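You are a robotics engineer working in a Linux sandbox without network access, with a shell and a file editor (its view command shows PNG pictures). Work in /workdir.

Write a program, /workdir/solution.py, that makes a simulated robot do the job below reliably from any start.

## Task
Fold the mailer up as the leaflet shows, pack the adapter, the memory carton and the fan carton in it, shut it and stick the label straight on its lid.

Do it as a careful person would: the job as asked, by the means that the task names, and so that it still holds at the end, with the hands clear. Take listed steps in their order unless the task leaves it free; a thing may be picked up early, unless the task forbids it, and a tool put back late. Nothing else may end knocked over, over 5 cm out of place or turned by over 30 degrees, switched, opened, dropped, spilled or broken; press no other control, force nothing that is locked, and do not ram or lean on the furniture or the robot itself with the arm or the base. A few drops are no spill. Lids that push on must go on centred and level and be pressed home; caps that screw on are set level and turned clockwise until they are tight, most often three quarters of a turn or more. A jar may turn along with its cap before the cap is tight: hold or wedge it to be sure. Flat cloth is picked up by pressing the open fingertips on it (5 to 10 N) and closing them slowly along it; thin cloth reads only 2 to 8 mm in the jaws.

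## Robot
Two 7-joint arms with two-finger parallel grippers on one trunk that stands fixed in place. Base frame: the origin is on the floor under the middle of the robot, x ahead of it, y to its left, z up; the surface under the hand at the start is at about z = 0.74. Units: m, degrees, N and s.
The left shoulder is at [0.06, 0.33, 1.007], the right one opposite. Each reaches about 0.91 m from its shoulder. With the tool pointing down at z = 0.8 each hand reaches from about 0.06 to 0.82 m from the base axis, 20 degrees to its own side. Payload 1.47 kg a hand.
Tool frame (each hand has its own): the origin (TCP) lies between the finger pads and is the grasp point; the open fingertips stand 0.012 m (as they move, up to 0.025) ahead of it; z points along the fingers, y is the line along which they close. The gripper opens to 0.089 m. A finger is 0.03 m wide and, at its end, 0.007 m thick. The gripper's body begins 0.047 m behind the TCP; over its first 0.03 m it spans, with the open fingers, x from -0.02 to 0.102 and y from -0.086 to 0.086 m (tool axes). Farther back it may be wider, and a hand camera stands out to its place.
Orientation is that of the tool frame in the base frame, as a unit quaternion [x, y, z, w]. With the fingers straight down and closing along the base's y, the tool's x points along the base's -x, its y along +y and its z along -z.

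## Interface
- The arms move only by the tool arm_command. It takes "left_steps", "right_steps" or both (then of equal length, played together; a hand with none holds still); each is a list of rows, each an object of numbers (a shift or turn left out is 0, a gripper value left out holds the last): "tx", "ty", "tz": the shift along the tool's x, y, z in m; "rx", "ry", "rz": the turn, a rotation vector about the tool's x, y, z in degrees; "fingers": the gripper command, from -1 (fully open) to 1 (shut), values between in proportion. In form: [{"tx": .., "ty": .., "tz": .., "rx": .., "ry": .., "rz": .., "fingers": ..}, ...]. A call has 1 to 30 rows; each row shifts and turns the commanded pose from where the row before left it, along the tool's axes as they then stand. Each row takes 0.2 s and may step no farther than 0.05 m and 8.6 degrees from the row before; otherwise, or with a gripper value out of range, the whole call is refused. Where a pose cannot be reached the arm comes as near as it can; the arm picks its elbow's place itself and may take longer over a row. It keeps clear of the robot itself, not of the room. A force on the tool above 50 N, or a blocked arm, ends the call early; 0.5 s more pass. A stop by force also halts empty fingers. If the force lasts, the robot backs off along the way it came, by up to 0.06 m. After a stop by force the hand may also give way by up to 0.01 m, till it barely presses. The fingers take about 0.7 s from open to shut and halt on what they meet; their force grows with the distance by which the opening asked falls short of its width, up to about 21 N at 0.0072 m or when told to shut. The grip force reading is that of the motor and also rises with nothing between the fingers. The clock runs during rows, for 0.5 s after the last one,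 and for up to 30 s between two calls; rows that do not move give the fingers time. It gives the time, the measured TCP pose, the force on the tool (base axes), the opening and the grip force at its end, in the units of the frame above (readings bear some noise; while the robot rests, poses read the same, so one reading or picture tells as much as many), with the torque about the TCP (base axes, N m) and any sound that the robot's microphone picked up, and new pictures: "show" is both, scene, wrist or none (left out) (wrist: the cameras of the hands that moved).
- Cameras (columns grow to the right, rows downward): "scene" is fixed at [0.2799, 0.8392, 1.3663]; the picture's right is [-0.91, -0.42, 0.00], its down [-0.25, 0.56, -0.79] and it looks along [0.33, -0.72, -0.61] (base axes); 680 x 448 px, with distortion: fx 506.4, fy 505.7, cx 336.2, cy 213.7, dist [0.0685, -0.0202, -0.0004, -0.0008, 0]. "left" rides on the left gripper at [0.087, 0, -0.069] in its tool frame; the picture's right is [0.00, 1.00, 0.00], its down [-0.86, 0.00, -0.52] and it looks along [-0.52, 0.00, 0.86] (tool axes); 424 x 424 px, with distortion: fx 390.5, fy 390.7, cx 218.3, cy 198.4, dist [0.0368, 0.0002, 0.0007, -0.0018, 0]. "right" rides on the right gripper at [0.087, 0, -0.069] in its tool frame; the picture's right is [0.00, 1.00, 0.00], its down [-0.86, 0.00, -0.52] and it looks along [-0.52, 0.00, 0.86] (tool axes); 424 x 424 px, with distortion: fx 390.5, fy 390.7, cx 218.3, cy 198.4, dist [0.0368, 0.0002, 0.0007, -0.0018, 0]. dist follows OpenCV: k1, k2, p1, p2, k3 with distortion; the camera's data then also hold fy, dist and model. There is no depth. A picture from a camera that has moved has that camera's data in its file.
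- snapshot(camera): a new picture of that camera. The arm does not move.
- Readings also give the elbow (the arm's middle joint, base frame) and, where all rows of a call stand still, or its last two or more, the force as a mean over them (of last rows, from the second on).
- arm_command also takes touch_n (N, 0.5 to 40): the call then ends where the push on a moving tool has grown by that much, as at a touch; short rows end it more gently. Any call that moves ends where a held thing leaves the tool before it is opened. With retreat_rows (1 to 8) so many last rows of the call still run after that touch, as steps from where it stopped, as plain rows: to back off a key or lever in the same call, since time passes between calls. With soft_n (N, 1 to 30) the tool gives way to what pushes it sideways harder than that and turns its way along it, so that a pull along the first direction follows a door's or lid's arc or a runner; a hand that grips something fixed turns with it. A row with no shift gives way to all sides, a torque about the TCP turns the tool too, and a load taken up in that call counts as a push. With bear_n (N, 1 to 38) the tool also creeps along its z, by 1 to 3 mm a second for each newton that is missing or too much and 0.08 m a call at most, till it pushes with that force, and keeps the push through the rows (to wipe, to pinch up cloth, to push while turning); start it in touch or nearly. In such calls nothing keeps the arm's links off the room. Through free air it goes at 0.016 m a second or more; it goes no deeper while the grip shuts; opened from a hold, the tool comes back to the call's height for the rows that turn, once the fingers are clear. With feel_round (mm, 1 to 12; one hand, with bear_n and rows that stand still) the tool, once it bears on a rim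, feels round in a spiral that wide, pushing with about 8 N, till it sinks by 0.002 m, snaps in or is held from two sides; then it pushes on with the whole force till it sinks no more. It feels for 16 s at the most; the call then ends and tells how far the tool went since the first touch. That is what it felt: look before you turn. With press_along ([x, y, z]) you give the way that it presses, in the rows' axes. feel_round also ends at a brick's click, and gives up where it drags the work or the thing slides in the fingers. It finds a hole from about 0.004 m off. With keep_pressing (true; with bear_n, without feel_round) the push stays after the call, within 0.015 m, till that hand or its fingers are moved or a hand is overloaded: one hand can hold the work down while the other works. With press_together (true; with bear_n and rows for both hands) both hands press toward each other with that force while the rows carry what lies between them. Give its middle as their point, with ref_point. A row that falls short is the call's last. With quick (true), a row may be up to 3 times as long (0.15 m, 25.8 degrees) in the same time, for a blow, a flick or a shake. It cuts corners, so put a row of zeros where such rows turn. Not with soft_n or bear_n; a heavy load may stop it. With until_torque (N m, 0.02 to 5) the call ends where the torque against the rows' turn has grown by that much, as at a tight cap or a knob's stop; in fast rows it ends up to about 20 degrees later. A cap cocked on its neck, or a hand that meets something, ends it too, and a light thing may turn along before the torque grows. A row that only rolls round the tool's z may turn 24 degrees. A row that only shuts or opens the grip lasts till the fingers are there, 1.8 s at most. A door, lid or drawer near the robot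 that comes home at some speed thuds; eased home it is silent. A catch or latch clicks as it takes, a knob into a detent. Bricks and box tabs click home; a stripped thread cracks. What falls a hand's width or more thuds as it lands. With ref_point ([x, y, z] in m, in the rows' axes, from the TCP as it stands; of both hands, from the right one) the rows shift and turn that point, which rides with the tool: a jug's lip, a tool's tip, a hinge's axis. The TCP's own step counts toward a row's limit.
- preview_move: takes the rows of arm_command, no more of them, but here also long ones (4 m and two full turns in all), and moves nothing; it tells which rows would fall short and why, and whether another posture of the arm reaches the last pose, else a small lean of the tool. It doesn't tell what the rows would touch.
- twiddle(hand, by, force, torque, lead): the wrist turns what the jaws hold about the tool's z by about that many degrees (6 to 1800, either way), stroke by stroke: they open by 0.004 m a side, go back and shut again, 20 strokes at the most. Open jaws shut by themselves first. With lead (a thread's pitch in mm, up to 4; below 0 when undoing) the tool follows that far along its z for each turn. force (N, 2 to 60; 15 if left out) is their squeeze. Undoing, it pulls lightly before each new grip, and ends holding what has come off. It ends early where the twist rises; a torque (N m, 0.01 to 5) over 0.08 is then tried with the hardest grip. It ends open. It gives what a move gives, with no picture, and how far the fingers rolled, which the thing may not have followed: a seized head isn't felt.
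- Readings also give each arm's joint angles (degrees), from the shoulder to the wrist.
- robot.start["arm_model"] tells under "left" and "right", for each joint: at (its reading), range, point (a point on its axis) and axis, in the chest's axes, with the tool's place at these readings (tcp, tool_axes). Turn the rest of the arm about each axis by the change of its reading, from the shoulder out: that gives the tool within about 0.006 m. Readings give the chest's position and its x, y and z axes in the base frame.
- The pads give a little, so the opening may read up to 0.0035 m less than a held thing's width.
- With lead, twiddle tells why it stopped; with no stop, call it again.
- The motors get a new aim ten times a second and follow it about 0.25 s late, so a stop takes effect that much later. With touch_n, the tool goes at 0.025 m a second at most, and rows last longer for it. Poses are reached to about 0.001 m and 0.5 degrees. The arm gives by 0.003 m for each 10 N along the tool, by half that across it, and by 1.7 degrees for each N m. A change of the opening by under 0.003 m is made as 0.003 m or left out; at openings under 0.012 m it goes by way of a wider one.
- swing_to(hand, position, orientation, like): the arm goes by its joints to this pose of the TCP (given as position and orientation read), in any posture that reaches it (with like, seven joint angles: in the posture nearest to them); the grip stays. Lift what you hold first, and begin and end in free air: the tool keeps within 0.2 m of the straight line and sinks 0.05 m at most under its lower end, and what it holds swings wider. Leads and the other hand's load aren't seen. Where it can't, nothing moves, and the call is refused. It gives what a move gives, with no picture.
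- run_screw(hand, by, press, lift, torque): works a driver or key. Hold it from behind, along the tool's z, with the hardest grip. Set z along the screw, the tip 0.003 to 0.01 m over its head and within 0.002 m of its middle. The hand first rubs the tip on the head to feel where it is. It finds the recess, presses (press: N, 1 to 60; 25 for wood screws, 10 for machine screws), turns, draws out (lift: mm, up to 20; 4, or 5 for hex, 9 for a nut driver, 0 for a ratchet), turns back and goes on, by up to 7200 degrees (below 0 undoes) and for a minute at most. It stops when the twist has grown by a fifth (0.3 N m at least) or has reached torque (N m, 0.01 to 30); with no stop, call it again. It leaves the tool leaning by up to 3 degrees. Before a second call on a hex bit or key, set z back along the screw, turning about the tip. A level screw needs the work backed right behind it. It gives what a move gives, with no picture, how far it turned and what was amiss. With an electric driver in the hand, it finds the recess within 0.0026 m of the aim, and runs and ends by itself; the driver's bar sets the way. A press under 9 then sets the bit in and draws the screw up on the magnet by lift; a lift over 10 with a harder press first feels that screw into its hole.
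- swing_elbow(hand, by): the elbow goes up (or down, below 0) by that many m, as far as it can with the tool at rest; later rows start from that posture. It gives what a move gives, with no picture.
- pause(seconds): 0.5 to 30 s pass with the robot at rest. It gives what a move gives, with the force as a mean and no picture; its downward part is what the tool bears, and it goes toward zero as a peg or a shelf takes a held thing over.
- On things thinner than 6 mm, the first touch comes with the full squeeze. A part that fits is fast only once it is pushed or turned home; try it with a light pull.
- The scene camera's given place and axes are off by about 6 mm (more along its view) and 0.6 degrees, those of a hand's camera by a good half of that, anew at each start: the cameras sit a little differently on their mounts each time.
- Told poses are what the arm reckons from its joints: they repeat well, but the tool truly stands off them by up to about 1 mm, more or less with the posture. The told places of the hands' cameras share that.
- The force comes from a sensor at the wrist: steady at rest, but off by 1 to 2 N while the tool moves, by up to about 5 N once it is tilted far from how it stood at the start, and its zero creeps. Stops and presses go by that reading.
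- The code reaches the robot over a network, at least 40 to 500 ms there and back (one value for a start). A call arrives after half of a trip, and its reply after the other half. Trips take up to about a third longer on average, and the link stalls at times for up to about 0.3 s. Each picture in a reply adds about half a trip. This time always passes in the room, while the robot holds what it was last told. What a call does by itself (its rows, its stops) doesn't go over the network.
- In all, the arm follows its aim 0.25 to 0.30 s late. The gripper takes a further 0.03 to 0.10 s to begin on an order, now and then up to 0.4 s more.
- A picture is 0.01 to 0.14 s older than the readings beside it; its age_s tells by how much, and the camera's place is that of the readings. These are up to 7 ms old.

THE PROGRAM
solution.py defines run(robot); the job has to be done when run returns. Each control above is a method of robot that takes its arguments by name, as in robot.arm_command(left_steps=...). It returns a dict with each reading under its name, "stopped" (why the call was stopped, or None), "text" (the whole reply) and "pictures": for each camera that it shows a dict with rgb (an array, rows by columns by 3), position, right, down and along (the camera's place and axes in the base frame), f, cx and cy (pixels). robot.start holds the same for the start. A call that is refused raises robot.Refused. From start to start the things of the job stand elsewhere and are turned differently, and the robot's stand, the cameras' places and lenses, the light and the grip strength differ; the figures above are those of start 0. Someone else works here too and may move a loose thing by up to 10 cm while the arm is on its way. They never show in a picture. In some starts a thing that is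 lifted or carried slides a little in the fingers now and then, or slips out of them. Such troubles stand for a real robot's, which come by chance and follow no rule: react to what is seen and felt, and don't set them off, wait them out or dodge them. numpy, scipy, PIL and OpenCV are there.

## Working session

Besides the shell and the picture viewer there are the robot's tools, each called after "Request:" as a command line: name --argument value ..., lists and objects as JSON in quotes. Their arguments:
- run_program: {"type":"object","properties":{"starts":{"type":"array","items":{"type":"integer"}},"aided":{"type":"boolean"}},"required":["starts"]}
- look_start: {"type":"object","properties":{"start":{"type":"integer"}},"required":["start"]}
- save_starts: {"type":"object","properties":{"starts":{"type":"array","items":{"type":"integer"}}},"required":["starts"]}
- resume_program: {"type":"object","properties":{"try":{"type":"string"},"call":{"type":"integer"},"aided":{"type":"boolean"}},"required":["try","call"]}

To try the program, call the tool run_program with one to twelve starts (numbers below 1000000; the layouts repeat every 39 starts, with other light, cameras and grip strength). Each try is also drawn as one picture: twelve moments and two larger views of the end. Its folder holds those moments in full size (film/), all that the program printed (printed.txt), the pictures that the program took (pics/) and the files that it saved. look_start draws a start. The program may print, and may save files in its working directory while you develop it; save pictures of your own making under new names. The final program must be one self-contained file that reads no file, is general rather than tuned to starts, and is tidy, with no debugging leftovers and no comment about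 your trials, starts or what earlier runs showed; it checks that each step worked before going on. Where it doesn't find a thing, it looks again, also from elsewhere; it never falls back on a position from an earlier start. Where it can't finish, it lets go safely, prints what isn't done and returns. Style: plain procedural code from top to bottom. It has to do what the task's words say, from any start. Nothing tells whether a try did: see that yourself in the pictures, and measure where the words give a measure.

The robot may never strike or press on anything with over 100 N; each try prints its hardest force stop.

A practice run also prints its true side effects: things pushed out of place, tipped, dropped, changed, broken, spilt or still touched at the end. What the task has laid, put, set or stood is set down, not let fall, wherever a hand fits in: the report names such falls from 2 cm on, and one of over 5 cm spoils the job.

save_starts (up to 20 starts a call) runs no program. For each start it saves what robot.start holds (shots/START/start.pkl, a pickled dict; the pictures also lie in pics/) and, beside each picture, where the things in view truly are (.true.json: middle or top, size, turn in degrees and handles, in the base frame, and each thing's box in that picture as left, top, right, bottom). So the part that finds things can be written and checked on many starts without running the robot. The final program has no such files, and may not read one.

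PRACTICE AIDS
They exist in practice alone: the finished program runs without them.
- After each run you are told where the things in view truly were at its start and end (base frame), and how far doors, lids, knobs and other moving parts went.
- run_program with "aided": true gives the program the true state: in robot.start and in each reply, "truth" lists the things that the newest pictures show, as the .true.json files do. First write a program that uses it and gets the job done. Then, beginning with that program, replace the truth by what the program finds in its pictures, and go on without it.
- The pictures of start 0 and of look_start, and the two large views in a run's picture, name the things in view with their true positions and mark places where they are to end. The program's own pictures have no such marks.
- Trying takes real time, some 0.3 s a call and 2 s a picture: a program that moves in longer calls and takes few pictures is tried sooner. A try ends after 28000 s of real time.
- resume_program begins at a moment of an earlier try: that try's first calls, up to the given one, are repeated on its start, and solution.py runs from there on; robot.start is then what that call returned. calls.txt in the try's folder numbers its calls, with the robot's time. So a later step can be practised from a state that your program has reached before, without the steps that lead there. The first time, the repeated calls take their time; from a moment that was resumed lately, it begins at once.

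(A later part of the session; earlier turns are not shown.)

```bash
cd /workdir && cat src/a_motion.py src/dbg.py src/g_run.py; cat mk lg
```

```text
import re
from contextlib import suppress

import cv2
import numpy as np
from scipy.ndimage import map_coordinates
from scipy.optimize import minimize
from scipy.spatial.transform import Rotation

X, Y, Z = np.eye(3)
HAND = {-1: 'left', 1: 'right'}
TIP = 24.2                                  # shut fingertips ahead of the TCP, mm
OPEN, HIGH_UP = 89, 300
LINKS = np.array([[0, 0, 0], [0, 0, 293], [52.5, 0, 0], [-77.5, 0, 342.5], [0, 0, 0], [-76, 0, 97], [0, 0, 149.8 + TIP]])
LOW = np.radians([-175, -116, -175, -3, -175, -95, -175])
HIGH = np.radians([175, 118, 175, 181, 175, 178, 175])

state = {}


class Trouble(Exception):
    """A step did not work."""


def vec(*a):
    return np.array(a, float)


def unit(v):
    return np.asarray(v, float) / np.linalg.norm(v)


def cos(a):
    return np.cos(np.radians(a))


def sin(a):
    return np.sin(np.radians(a))


def rot(axis, degrees):
    return cv2.Rodrigues(unit(axis) * np.radians(degrees))[0]


def rotvec(R):
    return Rotation.from_matrix(R).as_rotvec()


def ori(z, x):
    """Tool axes with the fingers along z and the camera as near x as can be."""
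    z = unit(z)
    x = unit(x - z * np.dot(x, z))
    return np.stack([x, np.cross(z, x), z], 1)


def hinged(pose, point, axis, angle):
    Q = rot(axis, angle)
    return point + Q @ (pose[0] - point), Q @ pose[1]


def shifted(pose, by):
    return pose[0] + by, pose[1]


def span(a, b, step):
    """Even steps from a (left out) to b."""
    return np.linspace(a, b, max(1, int(np.ceil(abs(b - a) / step))) + 1)[1:]


def shortening(width):
    """How far the fingertips stand behind their shut place at this opening."""
    return 54.26 - np.sqrt(55 ** 2 - (width / 2 - 9) ** 2)


def to_base(t, R):
    origin, axes = state['frame']
    return origin + axes @ t, axes @ R


def to_work(p, R):
    origin, axes = state['frame']
    return (p - origin) @ axes, axes.T @ R


def measured(s):
    R = Rotation.from_quat(state['reply'][HAND[s] + '_orientation']).as_matrix()
    return 1000 * np.array(state['reply'][HAND[s] + '_position']) + TIP * R[:, 2], R


def aim(s):
    return to_work(*state['aim'][s])


def tip(s):
    return to_work(*measured(s))[0]


def force(s):
    return np.array(state['reply'][HAND[s] + '_contact_force']) @ state['frame'][1]


def width(s):
    return 1000 * state['reply'][HAND[s] + '_width']


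def joints(s):
    return np.radians(state['reply'][HAND[s] + '_joint angles'])


def forward(s, q):
    """Fingertip place, tool axes, Jacobian and joint places of an arm."""
    R, p, places, axes = np.eye(3), vec(60, -330 * s, 1007), [], []
    for j in range(7):
        places.append(p)
        c, n = np.cos(q[j]), np.sin(q[j])
        if j % 2:
            axes.append(R[:, 1])
            R = R @ np.array([[c, 0, n], [0, 1, 0], [-n, 0, c]])
        else:
            axes.append(s * R[:, 2])
            R = R @ np.array([[c, -s * n, 0], [s * n, c, 0], [0, 0, 1]])
        p = p + R @ LINKS[j]
    places, axes = np.array(places), np.array(axes)
    return p, R * [-1, -1, 1], np.vstack([np.cross(axes, p - places).T, 300 * axes.T]), places


def inverse(s, p1, R1, q, tries=40):
    for _ in range(tries):
        p, R, J, _ = forward(s, q)
        e = np.r_[p1 - p, 300 * cv2.Rodrigues(R1 @ R.T)[0].ravel()]
        if e @ e < 1:
            return q
        d = J.T @ np.linalg.solve(J @ J.T + (10 + 0.3 * e @ e) * np.eye(6), e)
        q = np.clip(q + d * min(1, 0.4 / abs(d).max()), LOW + 0.05, HIGH - 0.05)
    return None


def between(a, b, k):
    return a[0] + (b[0] - a[0]) * k, a[1] @ cv2.Rodrigues(rotvec(a[1].T @ b[1]) * k)[0]


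def steps_needed(a, b, step, turn):
    angle = np.degrees(np.linalg.norm(rotvec(a[1].T @ b[1])))
    return max(1, int(np.ceil(max(np.linalg.norm(b[0] - a[0]) / step, angle / turn) - 1e-6)))


def awkwardness(s, q):
    """Grows near joint limits, with a low elbow, a stretched or folded arm and a flipped wrist."""
    places = forward(s, q)[3]
    near = np.maximum(0, 0.6 - np.minimum(q - LOW, HIGH - q)) / 0.3
    return (near @ near + (max(0, 0.95 - q[3]) / 0.2) ** 2 + (1300 - places[3][2]) / 60
            + 2 * (q[5] < 0) + (max(0, 0.45 - abs(q[5])) / 0.2) ** 2 + abs(q[2]) / 3 + max(0, 900 - places[5][2]) / 40)


def posture_for(s, way):
    """The joint angles at the first pose from which the arm follows the whole way best."""
    way = [to_base(*w[:2]) for w in way]
    dense = [between(a, b, k) for a, b in zip(way, way[1:]) for k in span(0, 1, 1 / steps_needed(a, b, 30, 6))]
    bearing = s * np.degrees(np.arctan2(way[0][0][1] + 330 * s, way[0][0][0] - 60))
    best = (np.inf, None)
    for swivel, wrist, pitch in ((0, 0, 70), (-35, 0, 70), (35, 0, 70), (0, 70, 50), (0, -70, 50), (0, 120, -40), (0, -120, -40)):
        for roll in (-90, 90):
            q = first = inverse(s, *way[0], np.radians([bearing - swivel, 15, swivel, 110, wrist, pitch, roll]))
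            worst = np.inf if q is None else awkwardness(s, q)
            for pose in dense:
                if worst >= best[0]:
                    break
                q = inverse(s, *pose, q, 12)
                worst = np.inf if q is None else max(worst, awkwardness(s, q))
            if worst < best[0]:
                best = (worst, first)
    return best


def row(a, b):
    shift = a[1].T @ (b[0] - a[0] - TIP * (b[1][:, 2] - a[1][:, 2])) / 1000
    out = dict(zip(('tx', 'ty', 'tz', 'rx', 'ry', 'rz'), map(float, np.r_[shift, np.degrees(rotvec(a[1].T @ b[1]))])))
    if len(b) > 2 and b[2] is not None:
        out['fingers'] = float(np.clip(1 - b[2] / 44.45, -1, 1))
    return out


def path(s, way, step=35, turn=7, laden=False, **options):
    """Takes a hand along a way, a list of (tip, axes[, opening]) in the work frame. Returns whether a touch ended it."""
    poses = [state['aim'][s]]
    for pose in way:
        ends = poses[-1], to_base(*pose[:2])
        poses += [(*between(*ends, k), *pose[2:]) for k in span(0, 1, 1 / steps_needed(*ends, step, turn))]
    poses = poses[1:]
    while poses:
        rows = [row(a, b) for a, b in zip([state['aim'][s]] + poses, poses[:30])]
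        reply = state['reply'] = state['robot'].arm_command(**{HAND[s] + '_steps': rows}, **options)
        stopped, short = reply['stopped'], 'short' in reply['text']
        state['aim'][s] = measured(s) if stopped or short else poses[len(rows) - 1][:2]
        trace([s])  #D
        if short:
            raise Trouble('an arm fell short of its aim')
        if stopped and 'left the tool' in stopped:
            if laden:
                raise Trouble('a thing slipped out of the fingers')
            rest = poses[int((re.findall(r'row (\d+)', stopped) or [len(rows)])[0]) - 1:]
            return path(s, [(*to_work(*pose[:2]), *pose[2:]) for pose in rest], step, turn, **options)
        if stopped:
            if 'as much as was asked' not in stopped:
                raise Trouble('a hand met something')
            return True
        poses = poses[30:]
    return False


def go(s, t, R=None, opening=None, **options):
    return path(s, [(t, aim(s)[1] if R is None else R, opening)], **options)


def grip(s, opening):
    state['reply'] = state['robot'].arm_command(**{HAND[s] + '_steps': [{'fingers': float(np.clip(1 - opening / 44.45, -1, 1))}]})
    trace([s])  #D
    return width(s)


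def pause(seconds):
    state['reply'] = state['robot'].pause(seconds=seconds)


def hover(s):
    return vec(230 * s, -40, HIGH_UP)


def above(t):
    return vec(t[0], t[1], max(t[2], HIGH_UP))


def park(s):
    go(s, aim(s)[0] * [1, 1, 0] + max(aim(s)[0][2], 200) * Z, step=45)
    go(s, hover(s), opening=OPEN, step=45)


def easiest(choices, way_of, handicap=0):
    """The choice, a hand and further arguments of way_of, whose way that arm follows best; later ones bear a handicap."""
    return choices[np.argmin([posture_for(choice[0], sum(way_of(*choice), []))[0] + k * handicap for k, choice in enumerate(choices)])]


def swing(s, pose, q):
    p, R = to_base(*pose)
    state['reply'] = state['robot'].swing_to(hand=HAND[s], position=((p - TIP * R[:, 2]) / 1000).tolist(),
                                             orientation=Rotation.from_matrix(R).as_quat().tolist(), like=np.degrees(q).tolist())
    state['aim'][s] = measured(s) if state['reply']['stopped'] else (p, R)
    trace([s])  #D


def enter(s, way, opening, via=None):
    """Brings a raised hand to the start of a way, in a posture that suits all of it."""
    via = (hover(s) if via is None else via, way[0][1])
    cost, q = posture_for(s, [via] + way)
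    if q is None:
        raise Trouble('a place is out of reach')
    if cost > 6: log('enter', s, 'cost %.1f' % cost, np.degrees(q).round())  #D
    try:
        swing(s, via, q)
    except state['robot'].Refused:
        log('refused', state['robot'].n)  #D
        go(s, aim(s)[0] + [80 * s, 0, 100])
        swing(s, shifted(via, [80 * s, 0, 100]), q)
        go(s, *via)
    go(s, *way[0][:2], opening, step=45)


def press(s, t, push, level=False):
    """Presses down at t and keeps pressing; with level, the hand rolls till both fingers bear."""
    go(s, t + 8 * Z)
    if not go(s, t - 15 * Z, touch_n=4):
        raise Trouble('the fingers felt no card')
    twist = 0
    for _ in range(4 if level else 1):
        state['reply'] = state['robot'].arm_command(**{HAND[s] + '_steps': [{'rx': 2 * twist}] + [{}] * 5}, bear_n=push,
                                                    keep_pressing=True, press_along=(-Z @ aim(s)[1]).tolist())
        state['aim'][s] = measured(s)
        if state['reply']['stopped']:
            raise Trouble('the card gave way under the fingers')
        twist = float(state['reply'][HAND[s] + '_torque'] @ state['aim'][s][1][:, 0])


def withdraw(s, distance=70):
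    t, R = aim(s)
    go(s, t - distance * R[:, 2])
    state['aim'][s] = measured(s)



import pickle, time, traceback
np.set_printoptions(precision=1, suppress=True, linewidth=200)
DBG={'n':0,'v':0,'T':{},'k':0,'F':12}
def log(*a):
    with open('log.txt','a') as f: print(*a,file=f)
def trace(ways):
    r=state['reply']
    for s in ways:
        e=tip(s)-aim(s)[0];f=force(s)
        import sys;who=[sys._getframe(i).f_code.co_name for i in (2,3)]
        if DBG['v'] or (abs(f).max()>DBG['F'] or abs(e).max()>7) and not('withdraw' in who or who[0]=='overbend_back' and abs(f).max()<42) or r.get('heard'):
            log(' c%d'%state['robot'].n,HAND[s][0],tip(s).round(),*(('e',e.round()) if abs(e).max()>1.5 else ()),'F',f.round(),'w%.1f'%width(s),r.get('heard') or '')
    if 'short' in r['text']: log('   SHORT',[l for l in r['text'].split('\n') if 'short' in l],[np.degrees(joints(s)).round() for s in ways])
def short(n):
    if isinstance(n,tuple): n=HAND[n[1]]+' '+{'outer':'outer wall','top':'wall top','inner':'inner wall','wing':'lid wing'}.get(n[0],n[0])
    n={'front':'front wall','back':'back wall','flap':'tuck flap'}.get(n,n)
    return ''.join(w[0] for w in n.split()).upper()
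def true_angles(T): return {short(n[7:]):t['now'] for n,t in T.items() if 'now' in t}
def truth(tag='',save=True,cams=('scene','left','right')):
    pass
    DBG['T']={};ims=[]
    for cam in cams:
        r=state['robot'].snapshot(camera=cam)
        ims.append(cv2.resize(r['pictures'][cam]['rgb'][...,::-1],(644 if cam=='scene' else 424,424)))
    if save:
        DBG['n']+=1;cv2.imwrite(f"s{DBG['n']:02d}_{tag}.png",np.hstack(ims))
    T=DBG['T'];m=T.get('mailer')
    log('  #',DBG['n'],tag,' '.join('%s=%.0f'%kv for kv in sorted(true_angles(T).items()) if abs(kv[1]-DBG.get('A',{}).get(kv[0],0))>=1.5),*((to_work(1000*np.array(m['centre']),np.eye(3))[0].round(),'%.0f'%(m['yaw']-yaw_of(state['frame'][1])),m['tilt']) if m else ()))
    return T
def slim(p): return {k:(cv2.imencode('.png',v)[1] if k=='rgb' else np.packbits(v>0) if k=='clear' else v) for k,v in p.items() if k not in('light','warm','red')}
def keep(kind,pics,**more):
    DBG['k']+=1;pickle.dump(dict(pics=[slim(p) for p in pics],T=DBG['T'],state={k:v for k,v in state.items() if k not in('robot','reply')},**more),open('%s%02d.pkl'%(kind,DBG['k']),'wb'))
def report(pics,pose,angles,share,free):
    keep('m',pics,free=free);T=DBG['T'];m=T.get('mailer');A=true_angles(T);mine={short(k):v for k,v in angles.items()};F=[short(k) for k in free] if not isinstance(free,str) else []
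    o=['%s=%.0f/%s'%(k,mine.get(k,0),'%.0f'%A[k] if k in A else '') for k in sorted({*A,*F}) if k in F or abs(A[k]-mine.get(k,0))>5];DBG['A']=A
    e=((pose[0]-1000*np.array(m['centre']))@pose[1])[:2] if m else np.zeros(2);m=m if m and (abs(e).max()>2 or abs(yaw_of(pose[1])-m['yaw'])>1) else None
    log('c%d box'%state['robot'].n,pose[0][:2].round(),'%.1f sh%.2f'%(yaw_of(pose[1]),share),*(('err',((pose[0]-1000*np.array(m['centre']))@pose[1])[:2],'%.1f'%(yaw_of(pose[1])-m['yaw'])) if m else ()),*o,free if isinstance(free,str) else '')
def report_thing(name,score,pose,pic,always=0):
    m=DBG['T'].get(name);e=pose[0]-1000*np.r_[m['centre'][:2],m['foot_top_z'][1]] if m else np.zeros(3);a=(yaw_of(pose[1])-m['yaw']+45)%90-45 if m else 0
    if score<0.85 or abs(e).max()>2.5 or abs(a)>1.5 or always: keep('t',[pic],name=name);log('c%d'%state['robot'].n,name,'%.2f'%score,to_work(*pose)[0].round(),round(yaw_of(to_work(*pose)[1])),'err',e,'%.1f'%a)
class Count:
    def __init__(me,r): me.r=r;me.n=0;me.start=r.start;me.Refused=r.Refused
    def __getattr__(me,k):
        def f(**kw):
            me.n+=1;out=getattr(me.r,k)(**kw)
            st=out.get('stopped')
            if st and (DBG['v'] or 'changed by as much' not in st and ('left the tool' not in st or DBG.get('laden'))): log('   STOP c%d'%me.n,st[:230])
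            if k=='snapshot': DBG['T']={**DBG['T'],**{t['name']:t for t in out.get('truth',[])}}
            elif k=='arm_command' and min(state['aim'][s][0][2] for s in HAND if HAND[s]+'_steps' in kw)<880: DBG['T']={}
            return out
        return f
def trouble_seen():
    import sys;e=sys.exc_info()[1]
    log('TROUBLE c%d'%state['robot'].n,str(e)[:200],*[f.name for f in traceback.extract_tb(e.__traceback__)[1:]],*DBG.pop('cf',()));truth('trouble')
def mark(name):
    if name!='find_thing': log('==',name,'c%d'%state['robot'].n,*DBG.pop('cf',()))
    pickle.dump({k:v for k,v in state.items() if k not in('robot','reply')},open('state%d.pkl'%state['robot'].n,'wb'))
def init(robot):
    state.update(robot=Count(robot),reply=robot.start,frame=BENCH,things={},lifted=set(),packed=[]);DBG['t0']=time.time()
    state['aim']={s:measured(s) for s in HAND};DBG['aided']='truth' in robot.start
    if RESUME: state['robot'].n=RESUME[0];state.update(pickle.loads(RESUME[1]))


TRIES = 4


def free_hands():
    """Sets down what is held, lets go and raises both hands."""
    for s in sorted(HAND, key=lambda s: -tip(s)[2]):
        state['aim'][s] = measured(s)
        with suppress(Trouble, state['robot'].Refused):
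            if tip(s)[2] < 250:
                if state['reply'][HAND[s] + '_grasp_force'] > 5 and 36 < width(s) < 58:
                    go(s, vec(*tip(s)[:2], 5), touch_n=5)
                if width(s) > 1:
                    grip(s, max(30, width(s) + 10))
                withdraw(s)
                park(s)


def attempt(step, *arguments):
    """Does a step. After trouble it frees the hands, looks for the mailer again and tries anew."""
    for tried in range(TRIES):
        try:
            if tried and step is not survey:
                locate('front', 'back')
            return step(*arguments)
        except (Trouble, state['robot'].Refused):
            trouble_seen()  #D
            free_hands()
            if tried == TRIES - 1:
                raise


STEPS = [
    ('find the flat mailer', survey),
    *((f'find the {name}', find_thing, name) for name in (*ITEMS, 'label')),
    ('crease the front and back walls', crease_walls),
    ('stand the back wall up', overbend_back),
    *((f'fold the {HAND[s]} side', fold_side, s) for s in HAND),
    *((f'pack the {nth} item', pack_next) for nth in ('first', 'second', 'third')),
    *((f"bend the lid's {HAND[s]} side", bend_lid, s) for s in HAND),
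    ('shut the lid', shut_lid),
    ('lay the label on the lid', lay_label),
    ('press the label down straight', smooth_label),
]


def run(robot):
    state.clear()
    state.update(robot=robot, reply=robot.start, frame=BENCH, things={}, lifted=set(), packed=[])
    state['aim'] = {s: measured(s) for s in HAND}
    init(robot)  #D
    for done, (_, *step) in enumerate(STEPS):
        if done < state.get('step', 0): continue  #D
        try:
            attempt(*step)
            state['step'] = done + 1; mark(step[0].__name__)  #D
        except (Trouble, robot.Refused) as trouble:
            log('GAVE UP')  #D
            print(f'Stopped: {trouble}. Not done: ' + '; '.join(what for what, *_ in STEPS[done:]) + '.')
            return
    print('The mailer is folded, packed, shut and labelled.')
#!/bin/bash
# usage: ./mk run_file [try call]
cd /workdir; cat src/a_motion.py src/dbg.py $(ls src/[b-y]_*.py) $1 > solution.py
python3 - "$2" "$3" >> solution.py <<'P'
import sys,glob
t,n=sys.argv[1:]
print('RESUME =',(int(n),open(glob.glob(f'runs/{t}*/state{n}.pkl')[0],'rb').read()) if t else None)
P
python3 -c "import ast;ast.parse(open('solution.py').read())"
#!/bin/bash
# usage: ./lg [lines] [pattern of run dirs; default: last run number]
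n=$(ls /workdir/runs | tail -1 | cut -c1-3)
for d in /workdir/runs/${2:-$n}*; do echo "--- $(basename $d)"; cat $d/log.txt | grep -E "${3:-.}" | tr -s ' ' | sed 's/\. / /g;s/\.\]/]/g;s/\[ /[/g;s/ \]/]/g;s/-0\b\([^.]\)/0\1/g' | cut -c1-240 | tail -${1:-60}; done
```

```bash
cd /workdir && cat src/c_fold.py src/d_pack.py
```

```text
FRONT, BACK = vec(0, -59, 1.5), vec(0, 59, 1.5)
FEEDER, TRAY = rectangle(-59, 59, -46, 96), rectangle(-56, 56, -48, 48)

# The room that card and hands need at each stage, as boxes: left, right, front, back and height above the bench.
ROOM_FLAT = [(-235, 235, -60, 60, 0), (-150, 150, -120, 230, 0), (-80, 80, 0, 295, 0)]
ROOM_LEFT = [(-235, 230, -60, 60, 0), (-165, 150, -90, 125, 0), (0, 240, -75, 100, 35), (-140, 140, 0, 210, 60)]
ROOM_RIGHT = [(-110, 245, -60, 60, 0), (0, 285, -110, 155, 35), (0, 200, 0, 195, 50), (0, 385, -100, 15, 45)]
ROOM_SWEEP = [(0, 200, 180, 280, 50)]
ROOM_BOX = [(-130, 150, -100, 90, 0)]


def fore(angle):
    """Direction of a panel that is hinged at its back and raised by this angle."""
    return vec(0, -cos(angle), sin(angle))


def aft(angle):
    """Direction of a panel that is hinged at its front and raised by this angle."""
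    return vec(0, cos(angle), sin(angle))


def crowding(poses, room):
    """For each pose of the mailer, a cost that grows as the tray or the feeder comes into this room round it."""
    feet = np.vstack([placed(pose, at_heights(along_outline(FEEDER if name == 'label' else TRAY, 25), 0))
                      for name, pose in state['things'].items() if name not in state['packed']])
    room, costs = np.array(room), []
    low_enough = room[:, 4] < feet[:, 2:] - BENCH[0][2]
    for origin, axes in poses:
        points = ((feet - origin) @ axes)[:, None, :2]
        overlap = np.minimum(points - room[:, [0, 2]], room[:, [1, 3]] - points).min(2)[low_enough].max()
        costs.append(max(0, (overlap + 20) / 5) ** 2)
    return costs


def choose_station(depths, best, room):
    """A pose for the mailer near the best place and at one of these depths from the edge, with this room clear round it."""
    poses = [(placed(state['edge'], vec(x, depth + abs(turn) * (depth > 85), 0)), state['edge'][1] @ rot(Z, turn))
             for x in range(-400, 400, 10) for depth in depths for turn in range(-21, 22, 3)]
    off = (np.array([(*origin[:2], yaw_of(axes)) for origin, axes in poses]) - (*best, -90)) / (50, 130, 7)
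    return poses[np.argmin(crowding(poses, room) + (off ** 2).sum(1))]


def pin(s, t, R, opening, push):
    """Holds the mailer down at t with the fingertips."""
    t = t + R[:, 2] * shortening(opening)
    enter(s, [(t - 70 * R[:, 2], R), (t, R)], opening)
    confirm(-s)
    press(s, t, push, opening > 50)


def drag_blank():
    """Slides the flat blank under two fingertips to the bench's edge."""
    goal = choose_station(range(55, 74, 6), (430, 0), ROOM_FLAT)
    for _ in range(6):
        locate()
        t, R = to_work(*goal)
        if abs(t[0]) < 15 and -14 < t[1] < 6 and abs(yaw_of(R)) < 5:
            return
        s = 1 if state['frame'][0][1] < 0 else -1
        pin(s, vec(0, 20, 3), ori(-Z, Y), 86, 10)
        held, turn = aim(s), 1.1 * yaw_of(R) + np.clip(yaw_of(R), -2, 2)
        halfway = t / 2 + np.clip(6 * abs(turn) - np.linalg.norm(t), 0, 50) * Y  # the blank turns only while it slides
        moves = [(halfway, rot(Z, turn / 2)), (t + 8 * unit(t - halfway), rot(Z, turn))]
        path(s, [(placed(move, held[0]), move[1] @ held[1]) for move in moves], step=10, turn=2.5, bear_n=10)
        state['aim'][s], state['frame'] = measured(s), goal
        withdraw(s)
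        park(s)
    raise Trouble('the blank does not slide to the edge')


def pinch(s):
    if not 1.5 < grip(s, 0) < 6:
        raise Trouble('the fingers missed the card')


def crease_way(s, goal):
    side = vec(45 * s, 0, 0)

    def tool(angle):
        return ori(-fore(angle) - 0.3 * s * X, -s * X)

    def under(angle):
        edge = side + BACK + 180.5 * fore(angle)
        return edge - fore(55) * (12 + angle / 3 + shortening(50)) + 25 * fore(145), tool(55)

    def pinched(base, wall):
        return side + BACK + 118 * fore(base) + 30 * fore(wall), tool(wall)

    lift = [shifted(under(-0.5), by) for by in ([0, -20, 120], [0, -20, 0], 0)] + [under(a) for a in span(0, 46, 3)] + [pinched(55, 55)]
    over = [pinched(a, a) for a in span(55, 95, 5)]
    down = [pinched(a, max(a, 70)) for a in span(95, 0, 5)]
    fold = down + [pinched(0, a) for a in np.r_[span(70, 130, 5), span(130, 69, 7)]]
    return lift, over, fold, [to_work(placed(goal, fold[-1][0]), goal[1] @ fold[-1][1])]


def crease_walls():
    """Lifts the base by the overhanging front wall to crease the back wall, then folds the front wall."""
    drag_blank()
    goal = choose_station(range(90, 150, 10), (490, 0), ROOM_LEFT)
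    s, _ = easiest([(s, goal) for s in HAND], crease_way)
    lift, over, fold, inward = crease_way(s, goal)
    pin(-s, vec(-20 * s, 90, 8), ori(vec(0.75 * s, -0.27, -1), Y), 0, 25)
    enter(s, lift + over + fold + inward, 50)
    path(s, lift, step=20)
    pinch(s)
    path(s, over)
    withdraw(-s)
    park(-s)
    path(s, fold)
    carry(s, goal)
    grip(s, 40)
    withdraw(s)
    park(s)
    state['angles'].update(front=66, back=36)
    check_creases({'front': 45, 'back': 20})


def pressing_back(s, angle, r=54):
    R = leaning(s, np.interp(r, [54, 180], [12, 45]), np.interp(r, [54, 180], [0, 20]) - np.interp(angle, [125, 150], [0, 22]), Y)
    return 30 * s * X + BACK + r * aft(angle) + 1.5 * aft(angle - 90) + 16 * R[:, 0], R


def overbend_way(s, rest):
    def lifting(angle):
        return 60 * s * X + BACK + 206 * aft(angle), leaning(s, 50, 35, aft(35))

    sweep = [shifted(lifting(rest - 18), by) for by in ([90 * s, 0, 130], [50 * s, 0, 25], 0)] + [lifting(a) for a in span(rest - 18, 116, 4)]
    return sweep, [pressing_back(s, 124, r) for r in span(190, 54, 10)]


def overbend_back():
    """Sweeps the lid forward from behind, then presses the back wall well over, so that it stays upright."""
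    rest = state['angles']['back']
    s = min(HAND, key=lambda s: posture_for(s, sum(overbend_way(s, rest), []))[0] + (s > 0) * crowding([state['frame']], ROOM_SWEEP)[0])
    sweep, slide = overbend_way(s, rest)
    pin(-s, vec(-205 * s, 10, 3), ori(-Z, -s * X), 70, 14)
    enter(s, sweep + slide + [pressing_back(s, 170)], 0)
    path(s, sweep)
    path(s, slide)
    for deep in (166, 171, 175):
        path(s, [pressing_back(s, a) for a in (135, 150, deep)], step=6)
        pause(2)
    path(s, [pressing_back(s, a) for a in (150, 135, 120)] + [(vec(60 * s, 85, 75), leaning(s, 40, 0, Y))], step=12)
    go(s, vec(220 * s, 100, 200))
    park(s)
    withdraw(-s)
    park(-s)
    state['angles'].update({'front': 60, 'back': 88, ('back ear', -1): -34, ('back ear', 1): -34})
    check_creases({'front': 35, 'back': 88, ('back ear', -1): -70, ('back ear', 1): -70})


def leaning(s, out, near, camera):
    """Tool axes with the wrist tipped out to its own side and toward the robot by these angles."""
    return ori(rot(X, near) @ vec(-s * sin(out), 0, -cos(out)), camera)


def standoff(n, R):
    """How far from the middle of a panel with normal n the shut fingertips stand when they touch it."""
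    a, b, c = n @ R
    return 1.5 + 16 * abs(a) + max(6.5 * abs(b), 12.5 * abs(b) + 10 * c)


def front_way(s, low, first):
    def at(angle):
        return vec(43 * s, 0, 0) + FRONT + low * fore(angle), ori(-fore(angle) - 0.55 * s * X, s * X)

    t, R = at(first)
    return [(hover(s), R)], [(t - 70 * R[:, 2], R), (t, R)], [at(a) for a in span(first, 90, 4)]


def hold_front(s, low):
    """Pinches the front wall this far from its crease and stands it upright."""
    _, down, up = front_way(*easiest([(s, low, min(90, state['angles']['front'] + more)) for more in (4, 9, 14)], front_way, 1.5))
    enter(s, down + up, 44)
    confirm(-s)
    path(s, down)
    pinch(s)
    path(s, up)


def let_go(s):
    grip(s, 30)
    withdraw(s)
    park(s)


def ear_way(s, end, top=160):
    """Poses that turn an ear in till it is nearly flat to its wall, and poses that let it spring back; end is 1 at the back."""
    def at(angle):
        out = np.interp(angle, [60, 160], [30, 15]) if end > 0 else 20
        near = np.interp(angle, [5, 45, 70], [0, 20, 30]) if end > 0 else 0
        R = leaning(s, out, near, s * X)
        along, n = vec(s * cos(angle), -end * sin(angle), 0), vec(s * sin(angle), end * cos(angle), 0)
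        return vec(90 * s, 60 * end, 21) + np.interp(angle, [0, 60], [41, 36]) * along + standoff(n, R) * n, R

    t, R = at(0)
    t = t + ([-8 * s, 57, 0] if end > 0 else -14 * Y)
    sweep = [(t + [30 * s, 0, 170], R), (t, R)] + [at(a) for a in np.r_[0, span(0, top, 6)]]
    return sweep, [at(a) for a in span(top, 70, 10)] + [shifted(at(70), [20 * s, -20 * (end > 0), 110])]


def fold_ears(s):
    """Turns both ears of a side in. On the first side it then pushes the back wall upright again by its lid."""
    R = leaning(s, 25, 10, s * X)
    behind = [(vec(s * x, y, z), R) for x, y, z in ((180, 0, 130), (180, 135, 130), (120, 135, 125), (120, 90, 125)) if s < 0]
    enter(s, sum(ear_way(s, 1) + ear_way(s, -1), []) + behind, 0)
    for end, ear in ((1, ('back ear', s)), (-1, ('front ear', s))):
        if state['angles'].get(ear, 0) < 75:
            sweep, back = ear_way(s, end)
            path(s, sweep[:2])
            if path(s, sweep[2:], touch_n=20):
                raise Trouble('an ear has caught on the fingers')
            pause(3)
            path(s, back[:-1])
            path(s, back[-1:])
            state['angles'][ear] = 90
    if behind:
        path(s, behind)
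        go(s, vec(120 * s, 76, 125), step=3)
        go(s, vec(120 * s, 100, 125), step=8)
        go(s, vec(180 * s, 100, 200))
    park(s)


def carry(s, goal):
    """Slides the mailer, which this hand holds, to a new place."""
    t, R = aim(s)
    go(s, t + 2 * Z)
    state['frame'] = goal
    path(s, [(t + 2 * Z, R), (t, R)], step=12, turn=3)


def roll_side(s, pivot, first):
    """Raises a side wall, rolls the inner wall over the ears and squeezes it home. The other hand holds the mailer."""
    def flat(x, z):
        return vec(s * x, 0, z)

    def turned(angle):
        return flat(cos(angle), sin(angle))

    hinge, row_y, tipped = flat(93.2, 1.5), -20 * Y, 13

    def raising(angle):
        R, n = leaning(s, np.interp(angle, [50, 90], [48, 35]), 22, Y), turned(max(angle, 40) - 90)
        return row_y + hinge + 137 * turned(angle) - 24 * turned(max(angle, 40)) + standoff(n, R) * n, R

    def rolling(angle):
        R, n = leaning(s, np.interp(angle, [0, 60], [35, 0]), 22, Y), turned(angle)
        point = row_y + flat(93.2, 64.6) + 6.8 * turned(90 + angle / 2) + np.interp(angle, [85, 155], [41, 55]) * turned(90 + angle)
        if angle <= 50:
            return point + standoff(n, R) * n, R, 0
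        leading = point + (1.5 + 16 * abs(n @ R[:, 0]) + 3.25 * abs(n[0])) * n
        opening = (91.5 + np.interp(angle, [90, 130], [14, 0]) - s * leading[0]) * min(1, (angle - 50) / 30)
        leading[2] = max(leading[2], 19)
        return leading + flat(opening / 2 + 3.25, 0) + shortening(opening) * R[:, 2], R, opening

    held = aim(-s)
    start, R = raising(first)
    beside = vec(243 * s, *start[1:])
    lead_in = [(beside + 130 * Z, R), (beside + 9 * Z, R), (start + flat(20, 0), R), (start, R)]
    up = [raising(a) for a in span(first, 90, 4)]
    over = [rolling(a) for a in span(0, 180, 5)]
    enter(s, lead_in + up + over, 0)
    go(s, *lead_in[1])
    go(-s, *hinged(held, flat(-pivot, 0), Y, -s * tipped), turn=3)
    path(s, lead_in[2:], step=15)
    go(-s, *held, turn=3)
    if np.linalg.norm(tip(-s) - held[0]) > 4:
        raise Trouble('the side wall has caught on the fingers')
    path(s, up)
    path(s, over, step=5)
    for _ in range(5):
        if 4 < grip(s, 0) < 11:
            DBG['cf'].append('w%.1f' % width(s))  #D
            break
        grip(s, 22)
    else:
        raise Trouble('the tabs do not go into their slots')
    grip(s, 30)
    go(s, row_y + flat(88, 88))
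    grip(s, 0)
    go(s, row_y + flat(88, 60), touch_n=14)
    park(s)


def fold_side(s):
    """Folds the ears of one side in and locks the side wall over them, while the other hand holds the front wall."""
    hold_front(-s, 33)
    if state['angles'].get(('outer', s), 0) < 78:
        carry(-s, choose_station(range(90, 200, 10), (490, -50 * s), ROOM_LEFT if s < 0 else ROOM_RIGHT))
        confirm(s, front=90, back=92)
        fold_ears(s)
        roll_side(s, *((227, 31) if s < 0 else (95, 21)))
        state['angles'].update({name: 90 for name in ('front', 'back', ('outer', s), ('top', s), ('inner', s))}, lid=0)
    if s > 0:
        carry(-s, choose_station(range(90, 200, 10), (500, 20), ROOM_BOX))
    let_go(-s)
    check_creases({('outer', s): 78, ('top', s): 45, 'lid': -20})


ITEMS = {'adapter': (88, 44, 24), 'memory carton': (78, 40, 17), 'fan carton': (54, 54, 18)}
FLOOR, BITE, FARTHEST = 3, 12, 735


def distance_out(pose):
    return np.linalg.norm(pose[0][:2] - [60, 330])


def spin(t, camera):
    """How far a camera direction is turned from the left arm's own; the wrist cannot pass 180 degrees."""
    r = radial(-1, t)
    return np.degrees(np.arctan2(np.cross(r, camera)[2], r @ camera))


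def upright(t, turn):
    """The left hand pointing down at t, tipped outward only as far as the arm's length demands."""
    r = radial(-1, t)
    tipped = np.interp(distance_out(to_base(t, np.eye(3))), [695, FARTHEST], [0, 7])
    return t, rot(np.cross(r, Z), tipped) @ ori(-Z, rot(Z, turn) @ r)


def rake(name, pose):
    """Hooks two fingertips behind an item that lies too far out and draws it toward the robot."""
    centre, axes = to_work(*pose)
    out = max(np.r_[axes.T[:2], -axes.T[:2]], key=lambda axis: axis @ radial(-1, centre))
    R = ori(unit(radial(-1, centre) + out) * sin(47) - Z * cos(47), Z)
    deeper = np.interp(distance_out(pose), [825, 845], [5, 0])
    t = centre + (abs(out @ axes) @ ITEMS[name] / 2 + 18 + deeper) * out + (3 - deeper) * Z
    pull = -(distance_out(pose) - 685) * out
    enter(-1, [(t - 8 * out + 25 * Z, R), (t, R), (t + pull, R)], 34, above(t + pull))
    path(-1, [(t + 10 * Z, R), (t, R)], touch_n=4)
    go(-1, aim(-1)[0] + pull, step=5)
    go(-1, aim(-1)[0] + 10 * out + 200 * Z)


def in_box(name):
    """The pose of an item's top, or None if the item is not in the box."""
    pics = look(-1, [vec(-70, -25, 410), vec(30, -25, 410)], vec(0, -20, 0))
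    guesses = [search_thing(name, unclaimed(pics[1], name), state['frame'][0] + (FLOOR + ITEMS[name][2] + z) * Z, 70) for z in (0, 20)]
    score, pose = max((fit_thing(name, pics, pose) for _, pose in guesses), key=lambda fit: fit[0])
    report_thing(name, score, pose, pics[1], 1)  #D
    if score < 0.7 or (abs(to_work(*pose)[0]) > (70, 45, 55)).any():
        return None
    state['things'][name] = pose
    return pose


def bring_way(t, camera, inside):
    """Poses down to an item at t and from there into the box."""
    level, first, last = ori(-Z, -Y), spin(t, camera), spin(inside, -Y)
    last = np.clip(last + 360 * np.sign(first) * (abs(last) > 165), -140, 140)
    aside, front = vec(min(t[0], -250), t[1], 60), vec(-230, -20, 60)
    across = [upright(t * [1, 1, 0] + 60 * Z, first), upright(aside, (2 * first + last) / 3),
              upright((aside + front) / 2, (first + 2 * last) / 3), upright(front, last),
              upright(front + [20, 0, 38], last), (vec(inside[0], -10, 98), level)]
    if (abs(t[:2]) < (85, 58)).all():
        across = [upright(t * [1, 1, 0] + 60 * Z, first)]
    return [upright(t + z * Z, first) for z in (100, 28, 0)], across + [(vec(inside[0], 0, min(86, across[-1][0][2])), level)], [(inside, level)]


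def grip_height(name, x, top):
    """Height of the fingertips on an item; near the box's side walls the fingers reach less deep."""
    wide = ITEMS[name][1]
    return max(top - BITE, (22 - 0.55 * max(0, 66 - abs(x) - wide / 2)) * (abs(x) < 85)) - shortening(wide)


def bring(name, pose, set_at):
    """Picks an item up and sets it down in the box."""
    _, wide, high = ITEMS[name]
    centre, axes = to_work(*pose)
    t, inside = vec(*centre[:2], grip_height(name, *centre[::2])), vec(set_at, 0, grip_height(name, set_at, FLOOR + high))
    down, across, into = min((bring_way(t, rot(Z, turn) @ axes[:, 0], inside) for turn in range(0, 360, 90 if name == 'fan carton' and centre[2] < 22 else 180)),
                             key=lambda way: posture_for(-1, sum(way, []))[0] + 50 * (abs(t[0]) < 190) * way[0][0][1][1, 0])
    enter(-1, down + across + into, wide + 18, above(t - max(0, distance_out(pose) - 540) * radial(-1, t)))
    confirm(1)
    score, now = fit_thing(name, [picture(-1)], pose)
    if score < 0.85: log('pre %.2f' % score, now[0] - pose[0])  #D
    if score < 0.7 or np.linalg.norm(now[0] - pose[0]) > 5:
        raise Trouble(f'the {name} has moved')
    go(-1, *down[1])
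    if go(-1, *down[2], touch_n=8) or abs(grip(-1, wide - 4) - wide) > 2.5:
        raise Trouble(f'the fingers did not get round the {name}')
    state['lifted'].add(name)
    path(-1, across, laden=True)
    go(-1, inside, touch_n=5, laden=True)
    if tip(-1)[2] > inside[2] + 2: log('set', tip(-1), inside, '%.1f' % width(-1), state['reply']['left_grasp_force'])  #D
    grip(-1, wide + 6)
    go(-1, inside * [1, 1, 0] + 55 * Z, step=15)


def slide_left(name, start, end):
    """Pushes an item along the box's floor with the shut fingers."""
    half = ITEMS[name][1] / 2
    grip(-1, 0)
    path(-1, [(vec(start + half + 16, 0, z), aim(-1)[1]) for z in (55, np.interp(start + half + 16, [45, 62], [9, 15]))], step=15)
    path(-1, [(vec(end + half + x, 0, z), aim(-1)[1]) for x, z in ((12.5, 9), (20, 12))], step=5)


def corners(name):
    long, wide, _ = vec(*ITEMS[name]) / 2
    return placed(to_work(*state['things'][name]), at_heights(rectangle(-long, long, -wide, wide), 0))


def within_reach(name):
    """Finds an item on the bench, and draws it nearer or moves the box away from it where the hand could not take it."""
    for _ in range(4):
        pose = find_thing(name)
        if distance_out(pose) > FARTHEST:
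            rake(name, pose)
        elif (abs(to_work(*pose)[0][:2]) < (175, 135)).all():
            hold_front(1, 43)
            carry(1, choose_station(range(90, 200, 10), state['frame'][0][:2], ROOM_BOX))
            let_go(1)
            locate()
        else:
            return pose
    raise Trouble(f'the {name} is out of reach')


def pack_next():
    """Packs the next item to the right of those that are in; if the adapter lies out of reach behind the others, it comes last."""
    edge = max([-72] + [corners(name)[:, 0].max() for name in state['packed']])
    if 'order' not in state:
        state['order'] = list(ITEMS)[::-1 if distance_out(state['things']['adapter']) > FARTHEST else 1]
    name, last = state['order'][len(state['packed'])], len(state['packed']) == 2
    half = ITEMS[name][1] / 2
    set_at = min(edge + half + (0.5 if last else np.interp(edge, [-28, -15], [22, 12])), 79 - half)
    pose = name in state['lifted'] and in_box(name)
    if not pose or abs(corners(name)[:, 0]).max() < 62 and abs(to_work(*pose)[1][0, 0]) < 0.4:
        bring(name, pose or within_reach(name), set_at)
        if not last and set_at + half < 52:
            slide_left(name, set_at, edge + half)
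        path(-1, [(aim(-1)[0] * [1, 1, 0] + 80 * Z, aim(-1)[1]), (vec(0, -25, 130), aim(-1)[1])])
        go(-1, *upright(vec(-120, -60, 260), np.clip(spin(vec(0, 0, 0), -Y), -120, 120)), step=45)
        locate()
        if not in_box(name):
            raise Trouble(f'the {name} is not in the box')
        if corners(name)[:, 1].min() < -53:
            raise Trouble(f'the {name} lies in the way of the flap')
    state['packed'].append(name)
```

```bash
cd /workdir && cat src/b_zlook.py src/e_lid.py; ./lg 40 095 'hold|peeled|TROUBLE'
```

```text
def gaze(eye, target, top):
    """Hand pose that puts its camera at eye, looking at target, with the picture's top toward top."""
    R = ori(target - eye, top) @ rot(Y, 31.2)
    return eye - R @ EYE, R


def radial(s, t):
    """Level direction from the shoulder to t."""
    return unit((t - to_work(vec(60, -330 * s, 1007), np.eye(3))[0]) * [1, 1, 0])


def picture(s):
    pic = state['robot'].snapshot(camera=HAND[s])['pictures'][HAND[s]]
    return develop(s, pic, hand_parts(measured(s), width(s))[2:] + hand_parts(measured(-s), width(-s)))


def look(s, eyes, target, turns=(0, -70, 70)):
    """Takes a picture of the target from each of these places."""
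    def way_of(s, turn):
        return [[gaze(eye, target, rot(Z, turn) @ radial(s, eyes[0])) for eye in eyes]]

    way, pics = way_of(*easiest([(s, turn) for turn in turns], way_of))[0], []
    enter(s, way, OPEN, above(way[0][0]))
    for pose in way:
        go(s, *pose)
        pics.append(picture(s))
    if aim(s)[0][2] < HIGH_UP:
        go(s, above(aim(s)[0]), step=45)
    return pics


def survey():
    """Finds the flat blank and the bench's edge, and learns how the hand cameras sit on their mounts."""
    def look_aside(s):
        return look(s, [vec(520, -470 * s, 520)], vec(620, -410 * s, 0), [0])

    state.update(frame=BENCH, mount={s: np.zeros(6) for s in HAND}, angles={})
    pics = look_aside(-1) + look_aside(1)
    for s in HAND:
        pics += look(s, [vec(500, -150 * s, 520)], vec(560, -110 * s, 0), [0])
    state['grey'] = {s: np.percentile(np.concatenate([pic['warm'][pic['clear'] > 0] for pic in pics if pic['hand'] == s]), 20)
                     for s in HAND}
    pose = search_mailer(pics, {}, pose_at(520, 0, -90), (220, 440), 64, 20)
    middle = to_work(*pose)[0]
    for s in HAND:
        look_aside(-s)
        for turn in (-75, 75):
            pics += look(s, [middle - 60 * radial(s, middle) + 380 * Z], middle - 10 * X, [turn])
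    pose, _, share = fit_mailer(pics, {}, pose, calibrate=True)
    state['edge'], score = find_edge(pics)
    report(pics, pose, {}, share, 'edge %.0f %.0f %.1f' % (state['edge'][0][:2] @ state['edge'][1][:2, 1], yaw_of(state['edge'][1]) + 90, score))  #D
    if share < 0.7 or score < 2:
        raise Trouble('the flat mailer was not found')
    state['frame'] = pose
    park(1)


def locate(*free, hands=(-1, 1)):
    """Finds the mailer anew from both sides, with the angles of these creases. A wing's angle shows only from above."""
    for eye in (vec(290, -10, 430), vec(210, -90, 520)):
        pose, angles, pics = state['frame'], state['angles'], []
        for s in hands:
            overhead = [vec(80 * s, -110, 430)] if ('wing', s) in free or len(hands) < 2 else []
            pics += look(s, overhead + [eye * [s, 1, 1]], vec(0, 25, 55), [0])
        if fit_mailer(pics, angles, pose, free)[2] < 0.7:
            pose = search_mailer(pics, angles, pose, (130, 130), 48, 10)
        found = fit_creases(pics, angles, pose, free)
        report(pics, *found, free)  #D
        if found[2] > 0.8:
            state['frame'], state['angles'] = found[:2]
            return
    raise Trouble('the mailer was not found')


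def check_creases(least):
    """Finds the mailer anew and checks that these creases stand at these angles or more."""
    locate(*least)
    if any(state['angles'][name] < angle for name, angle in least.items()):
        raise Trouble('the card has sprung back')


def confirm(s, **angles):
    """Checks through the camera of this idle hand that the mailer is where it should be; these creases may have turned."""
    pic = picture(s)
    pose, _, share = fit_mailer([pic], {**state['angles'], **angles}, state['frame'], angles)
    t, R = to_work(*pose)
    DBG.setdefault('cf', []).append('%.1f/%.1f/%.0f' % (np.linalg.norm(t), yaw_of(R), 100 * share))  #D
    if share < 0.85 or np.linalg.norm(t) > 4: keep('c', [pic], free=angles)  #D
    if share < 0.45 or np.linalg.norm(t) > 7 or abs(yaw_of(R)) > 3.5:
        raise Trouble('the mailer has moved')


def unclaimed(pic, name):
    """Blanks the things other than this one out of a picture."""
    others = [placed(pose, at_heights(rectangle(-30, 30, -15, 15), 0)) for other, pose in state['things'].items() if other != name]
    return {**pic, 'clear': pic['clear'] * (1 - silhouette(pic, others))}


def find_thing(name):
    """Looks for a thing where it was last seen, then round about, and measures its pose from close by."""
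    s, top = (1, 75) if name == 'label' else (-1, 6 + ITEMS[name][2])
    last = state['things'].pop(name, None)
    middle = state['frame'][0] + top * Z
    spots = [middle + [x, -s * y, 0] for x, y in ((110, 310), (260, 290), (-30, 340), (130, 470), (60, 170))]
    for spot in ([last[0]] if last else []) + spots:
        def eye(share, x, z):
            return to_work(spot + share * (vec(500, -300 * s, spot[2]) - spot) + [x * np.sign(560 - spot[0]), 0, z], np.eye(3))[0]

        pic, = look(s, [eye(0.4, 0, 450)], eye(0, 0, 0))
        score, pose = search_thing(name, unclaimed(pic, name), spot, 240)
        if score > 0.55 and (abs(to_work(*pose)[0][:2]) > (90, 60)).any():
            spot = pose[0]
            high = 250 if abs(eye(0.25, 0, 0)[0]) > 240 or not state['angles'] else 400
            pics = look(s, [eye(0.25, 130, high), eye(0.25, 0, high + 10)], eye(0, 0, 0))
            score, pose = fit_thing(name, pics, search_thing(name, pics[1], spot, 20)[1])
        report_thing(name, score, pose, pic)  #D
        if score > 0.7 and -12 < pose[0][2] - middle[2] < 6:
            state['things'][name] = pose
            return pose
    raise Trouble(f'the {name} was not found')


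LID = vec(0, 59, 64.3)


def ahead(angle):
    """Direction of a panel that has tipped forward from upright by this angle."""
    return fore(90 - angle)


def bend_flap(s, rest, top=130):
    """Pinches the end of the tuck flap and rolls it well over."""
    way = [(LID + 114.7 * Z + 42 * ahead(a) + 64 * s * X, ori(-s * X, -ahead(a))) for a in np.r_[rest, span(rest, top, 6)]]
    t, R = way[0]
    enter(s, [(t + 70 * s * X, R)] + way, 50)
    go(s, t)
    pinch(s)
    path(s, way)
    pause(3)
    path(s, way[:-11:-1])
    grip(s, 24)
    go(s, aim(s)[0] + 100 * s * X)
    park(s)


def bend_wing(s, top=166):
    """Pushes a wing round with one finger and squeezes it toward the lid, which the other finger backs."""
    R = leaning(s, 70, 0, Z)

    def at(angle):
        along, n = vec(s * cos(angle), -sin(angle), 0), vec(s * sin(angle), cos(angle), 0)
        pad = vec(82 * s, 59, 126) + 36 * along + (1.5 + 16 * abs(n @ R[:, 0])) * n + np.interp(angle, [0, 45, 90], [12.5, 7, 0]) * Y
        opening = max(0, np.interp(angle, [60, 100], [66, 60.5]) - pad[1])
        return pad + opening / 2 * Y + shortening(opening) * R[:, 2], R, opening

    t = at(0)[0] + 25 * Y
    way = [(t + [70 * s, 0, 50], R), (t, R)] + [at(a) for a in np.r_[0, span(0, top, 5)]]
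    enter(s, way, 0)
    path(s, way)
    pause(3)
    path(s, [at(a) for a in span(top, 75, 10)])
    go(s, aim(s)[0] + [70 * s, 0, 30])
    park(s)


def bend_lid(s):
    """Bends a wing of the upright lid inward, with the left one the flap too."""
    hold_front(-s, 43)
    if state['angles'].get('flap', 0) < 55:
        bend_flap(s, state['angles'].get('flap', 0))
        state['angles']['flap'] = 74
    bend_wing(s)
    state['angles']['wing', s] = 92
    let_go(-s)
    check_creases({'lid': -20, 'flap': 55, ('wing', s): 75})


def shut_way(s, camera):
    reach = 26

    def at(lid, tilt, opening):
        R = ori(ahead(180 + tilt), camera * s * X)
        rear = (25 - 5 * camera) * s * X + LID + (114.7 - reach) * ahead(lid) + 1.5 * ahead(lid - 90)
        return rear + opening / 2 * ahead(90 + tilt) + shortening(opening) * R[:, 2], R, opening

    def pinching(lid, flap):
        return at(lid, lid + flap / 2 - 90, 2 * reach * cos(flap / 2) + 3 * sin(flap / 2) - 1)

    tipping = [shifted(at(0, 0, 88), [0, 12, z]) for z in (90, 10)] + [at(a, 0, 88) for a in span(0, 50, 4)] + [at(50, 0, 68)]
    tucking = [pinching(a, np.interp(a, [66, 76], [118, 108])) for a in span(50, 76, 3)]
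    pressing = [at(77, 33, 44), at(80, 15, 50)] + [at(a, 0, 56) for a in span(80, 89, 3)]
    return tipping + [pinching(50, a) for a in span(80, 118, 4)], tucking, pressing


def shut_lid():
    """Straddles the lid's front fold, pinches the flap in behind the front wall and presses the lid home."""
    s, camera = easiest([(s, camera) for s in HAND for camera in (1, -1)], shut_way)
    tipping, tucking, pressing = shut_way(s, camera)
    pin(-s, vec(-94 * s, -39, 67), leaning(-s, 22, 0, -s * X), 14, 18)
    enter(s, tipping + tucking + pressing, 88)
    path(s, tipping)
    withdraw(-s, 90)
    park(-s)
    path(s, tucking)
    path(s, pressing, touch_n=20)
    go(s, aim(s)[0] - 10 * Z, touch_n=12)
    pause(2)
    go(s, aim(s)[0] + 50 * Z, step=10)
    park(s)
    state['angles'].update(lid=90, flap=90)
    check_creases({'lid': 76})
--- 095_start59
hold (1, 50, 1) 5.4
peeled [-1.4 -0.1 -5.2] 2.7
TROUBLE c553 the label does not come off its feeder lay_label peel_label
hold (1, 50, 1) 5.4
peeled [-1.2 -0.5 -6] 2.4
TROUBLE c585 the label does not come off its feeder lay_label peel_label
hold (1, 50, 1) 5.4
peeled [-1.5 -0.2 -6.7] 2.4
TROUBLE c617 the label does not come off its feeder lay_label peel_label
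hold (1, 50, 1) 5.3
peeled [0.8 -0.1 0] 0.3
--- 095_start63
TROUBLE c418 the fingers did not get round the fan carton pack_next bring 0.2/-0.2/100
hold (1, 50, 1) 4.0
peeled [0.5 -0.5 -0.3] 0.4
--- 095_start70
hold (-1, 50, -1) 8.8
peeled [-0.2 -1.1 -4.7] 2.5
TROUBLE c552 the label does not come off its feeder lay_label peel_label
hold (-1, 50, -1) 8.8
peeled [-0.1 0.1 0.2] 0.4
--- 095_start77
TROUBLE c232 the tabs do not go into their slots fold_side roll_side 0.2/0.5/97 1.4/-0.1/99
hold (1, 50, 1) 4.9
peeled [-2 -0.1 -4.5] 3.2
TROUBLE c589 the label does not come off its feeder lay_label peel_label
hold (1, 50, -1) 4.9
peeled [0.8 0.5 0] 0.3
--- 095_start85
TROUBLE c131 an arm fell short of its aim crease_walls path 0.8/-0.1/99 0.2/0.0/98
TROUBLE c413 a thing slipped out of the fingers pack_next bring path 0.2/0.1/90
hold (-1, 25, -1) 5.1
peeled [-0.6 -0.7 -0.3] 0.4
--- 095_start95
hold (1, -25, -1) 6.5
peeled [-0.3 -0.3 -0.7] 0.4
```

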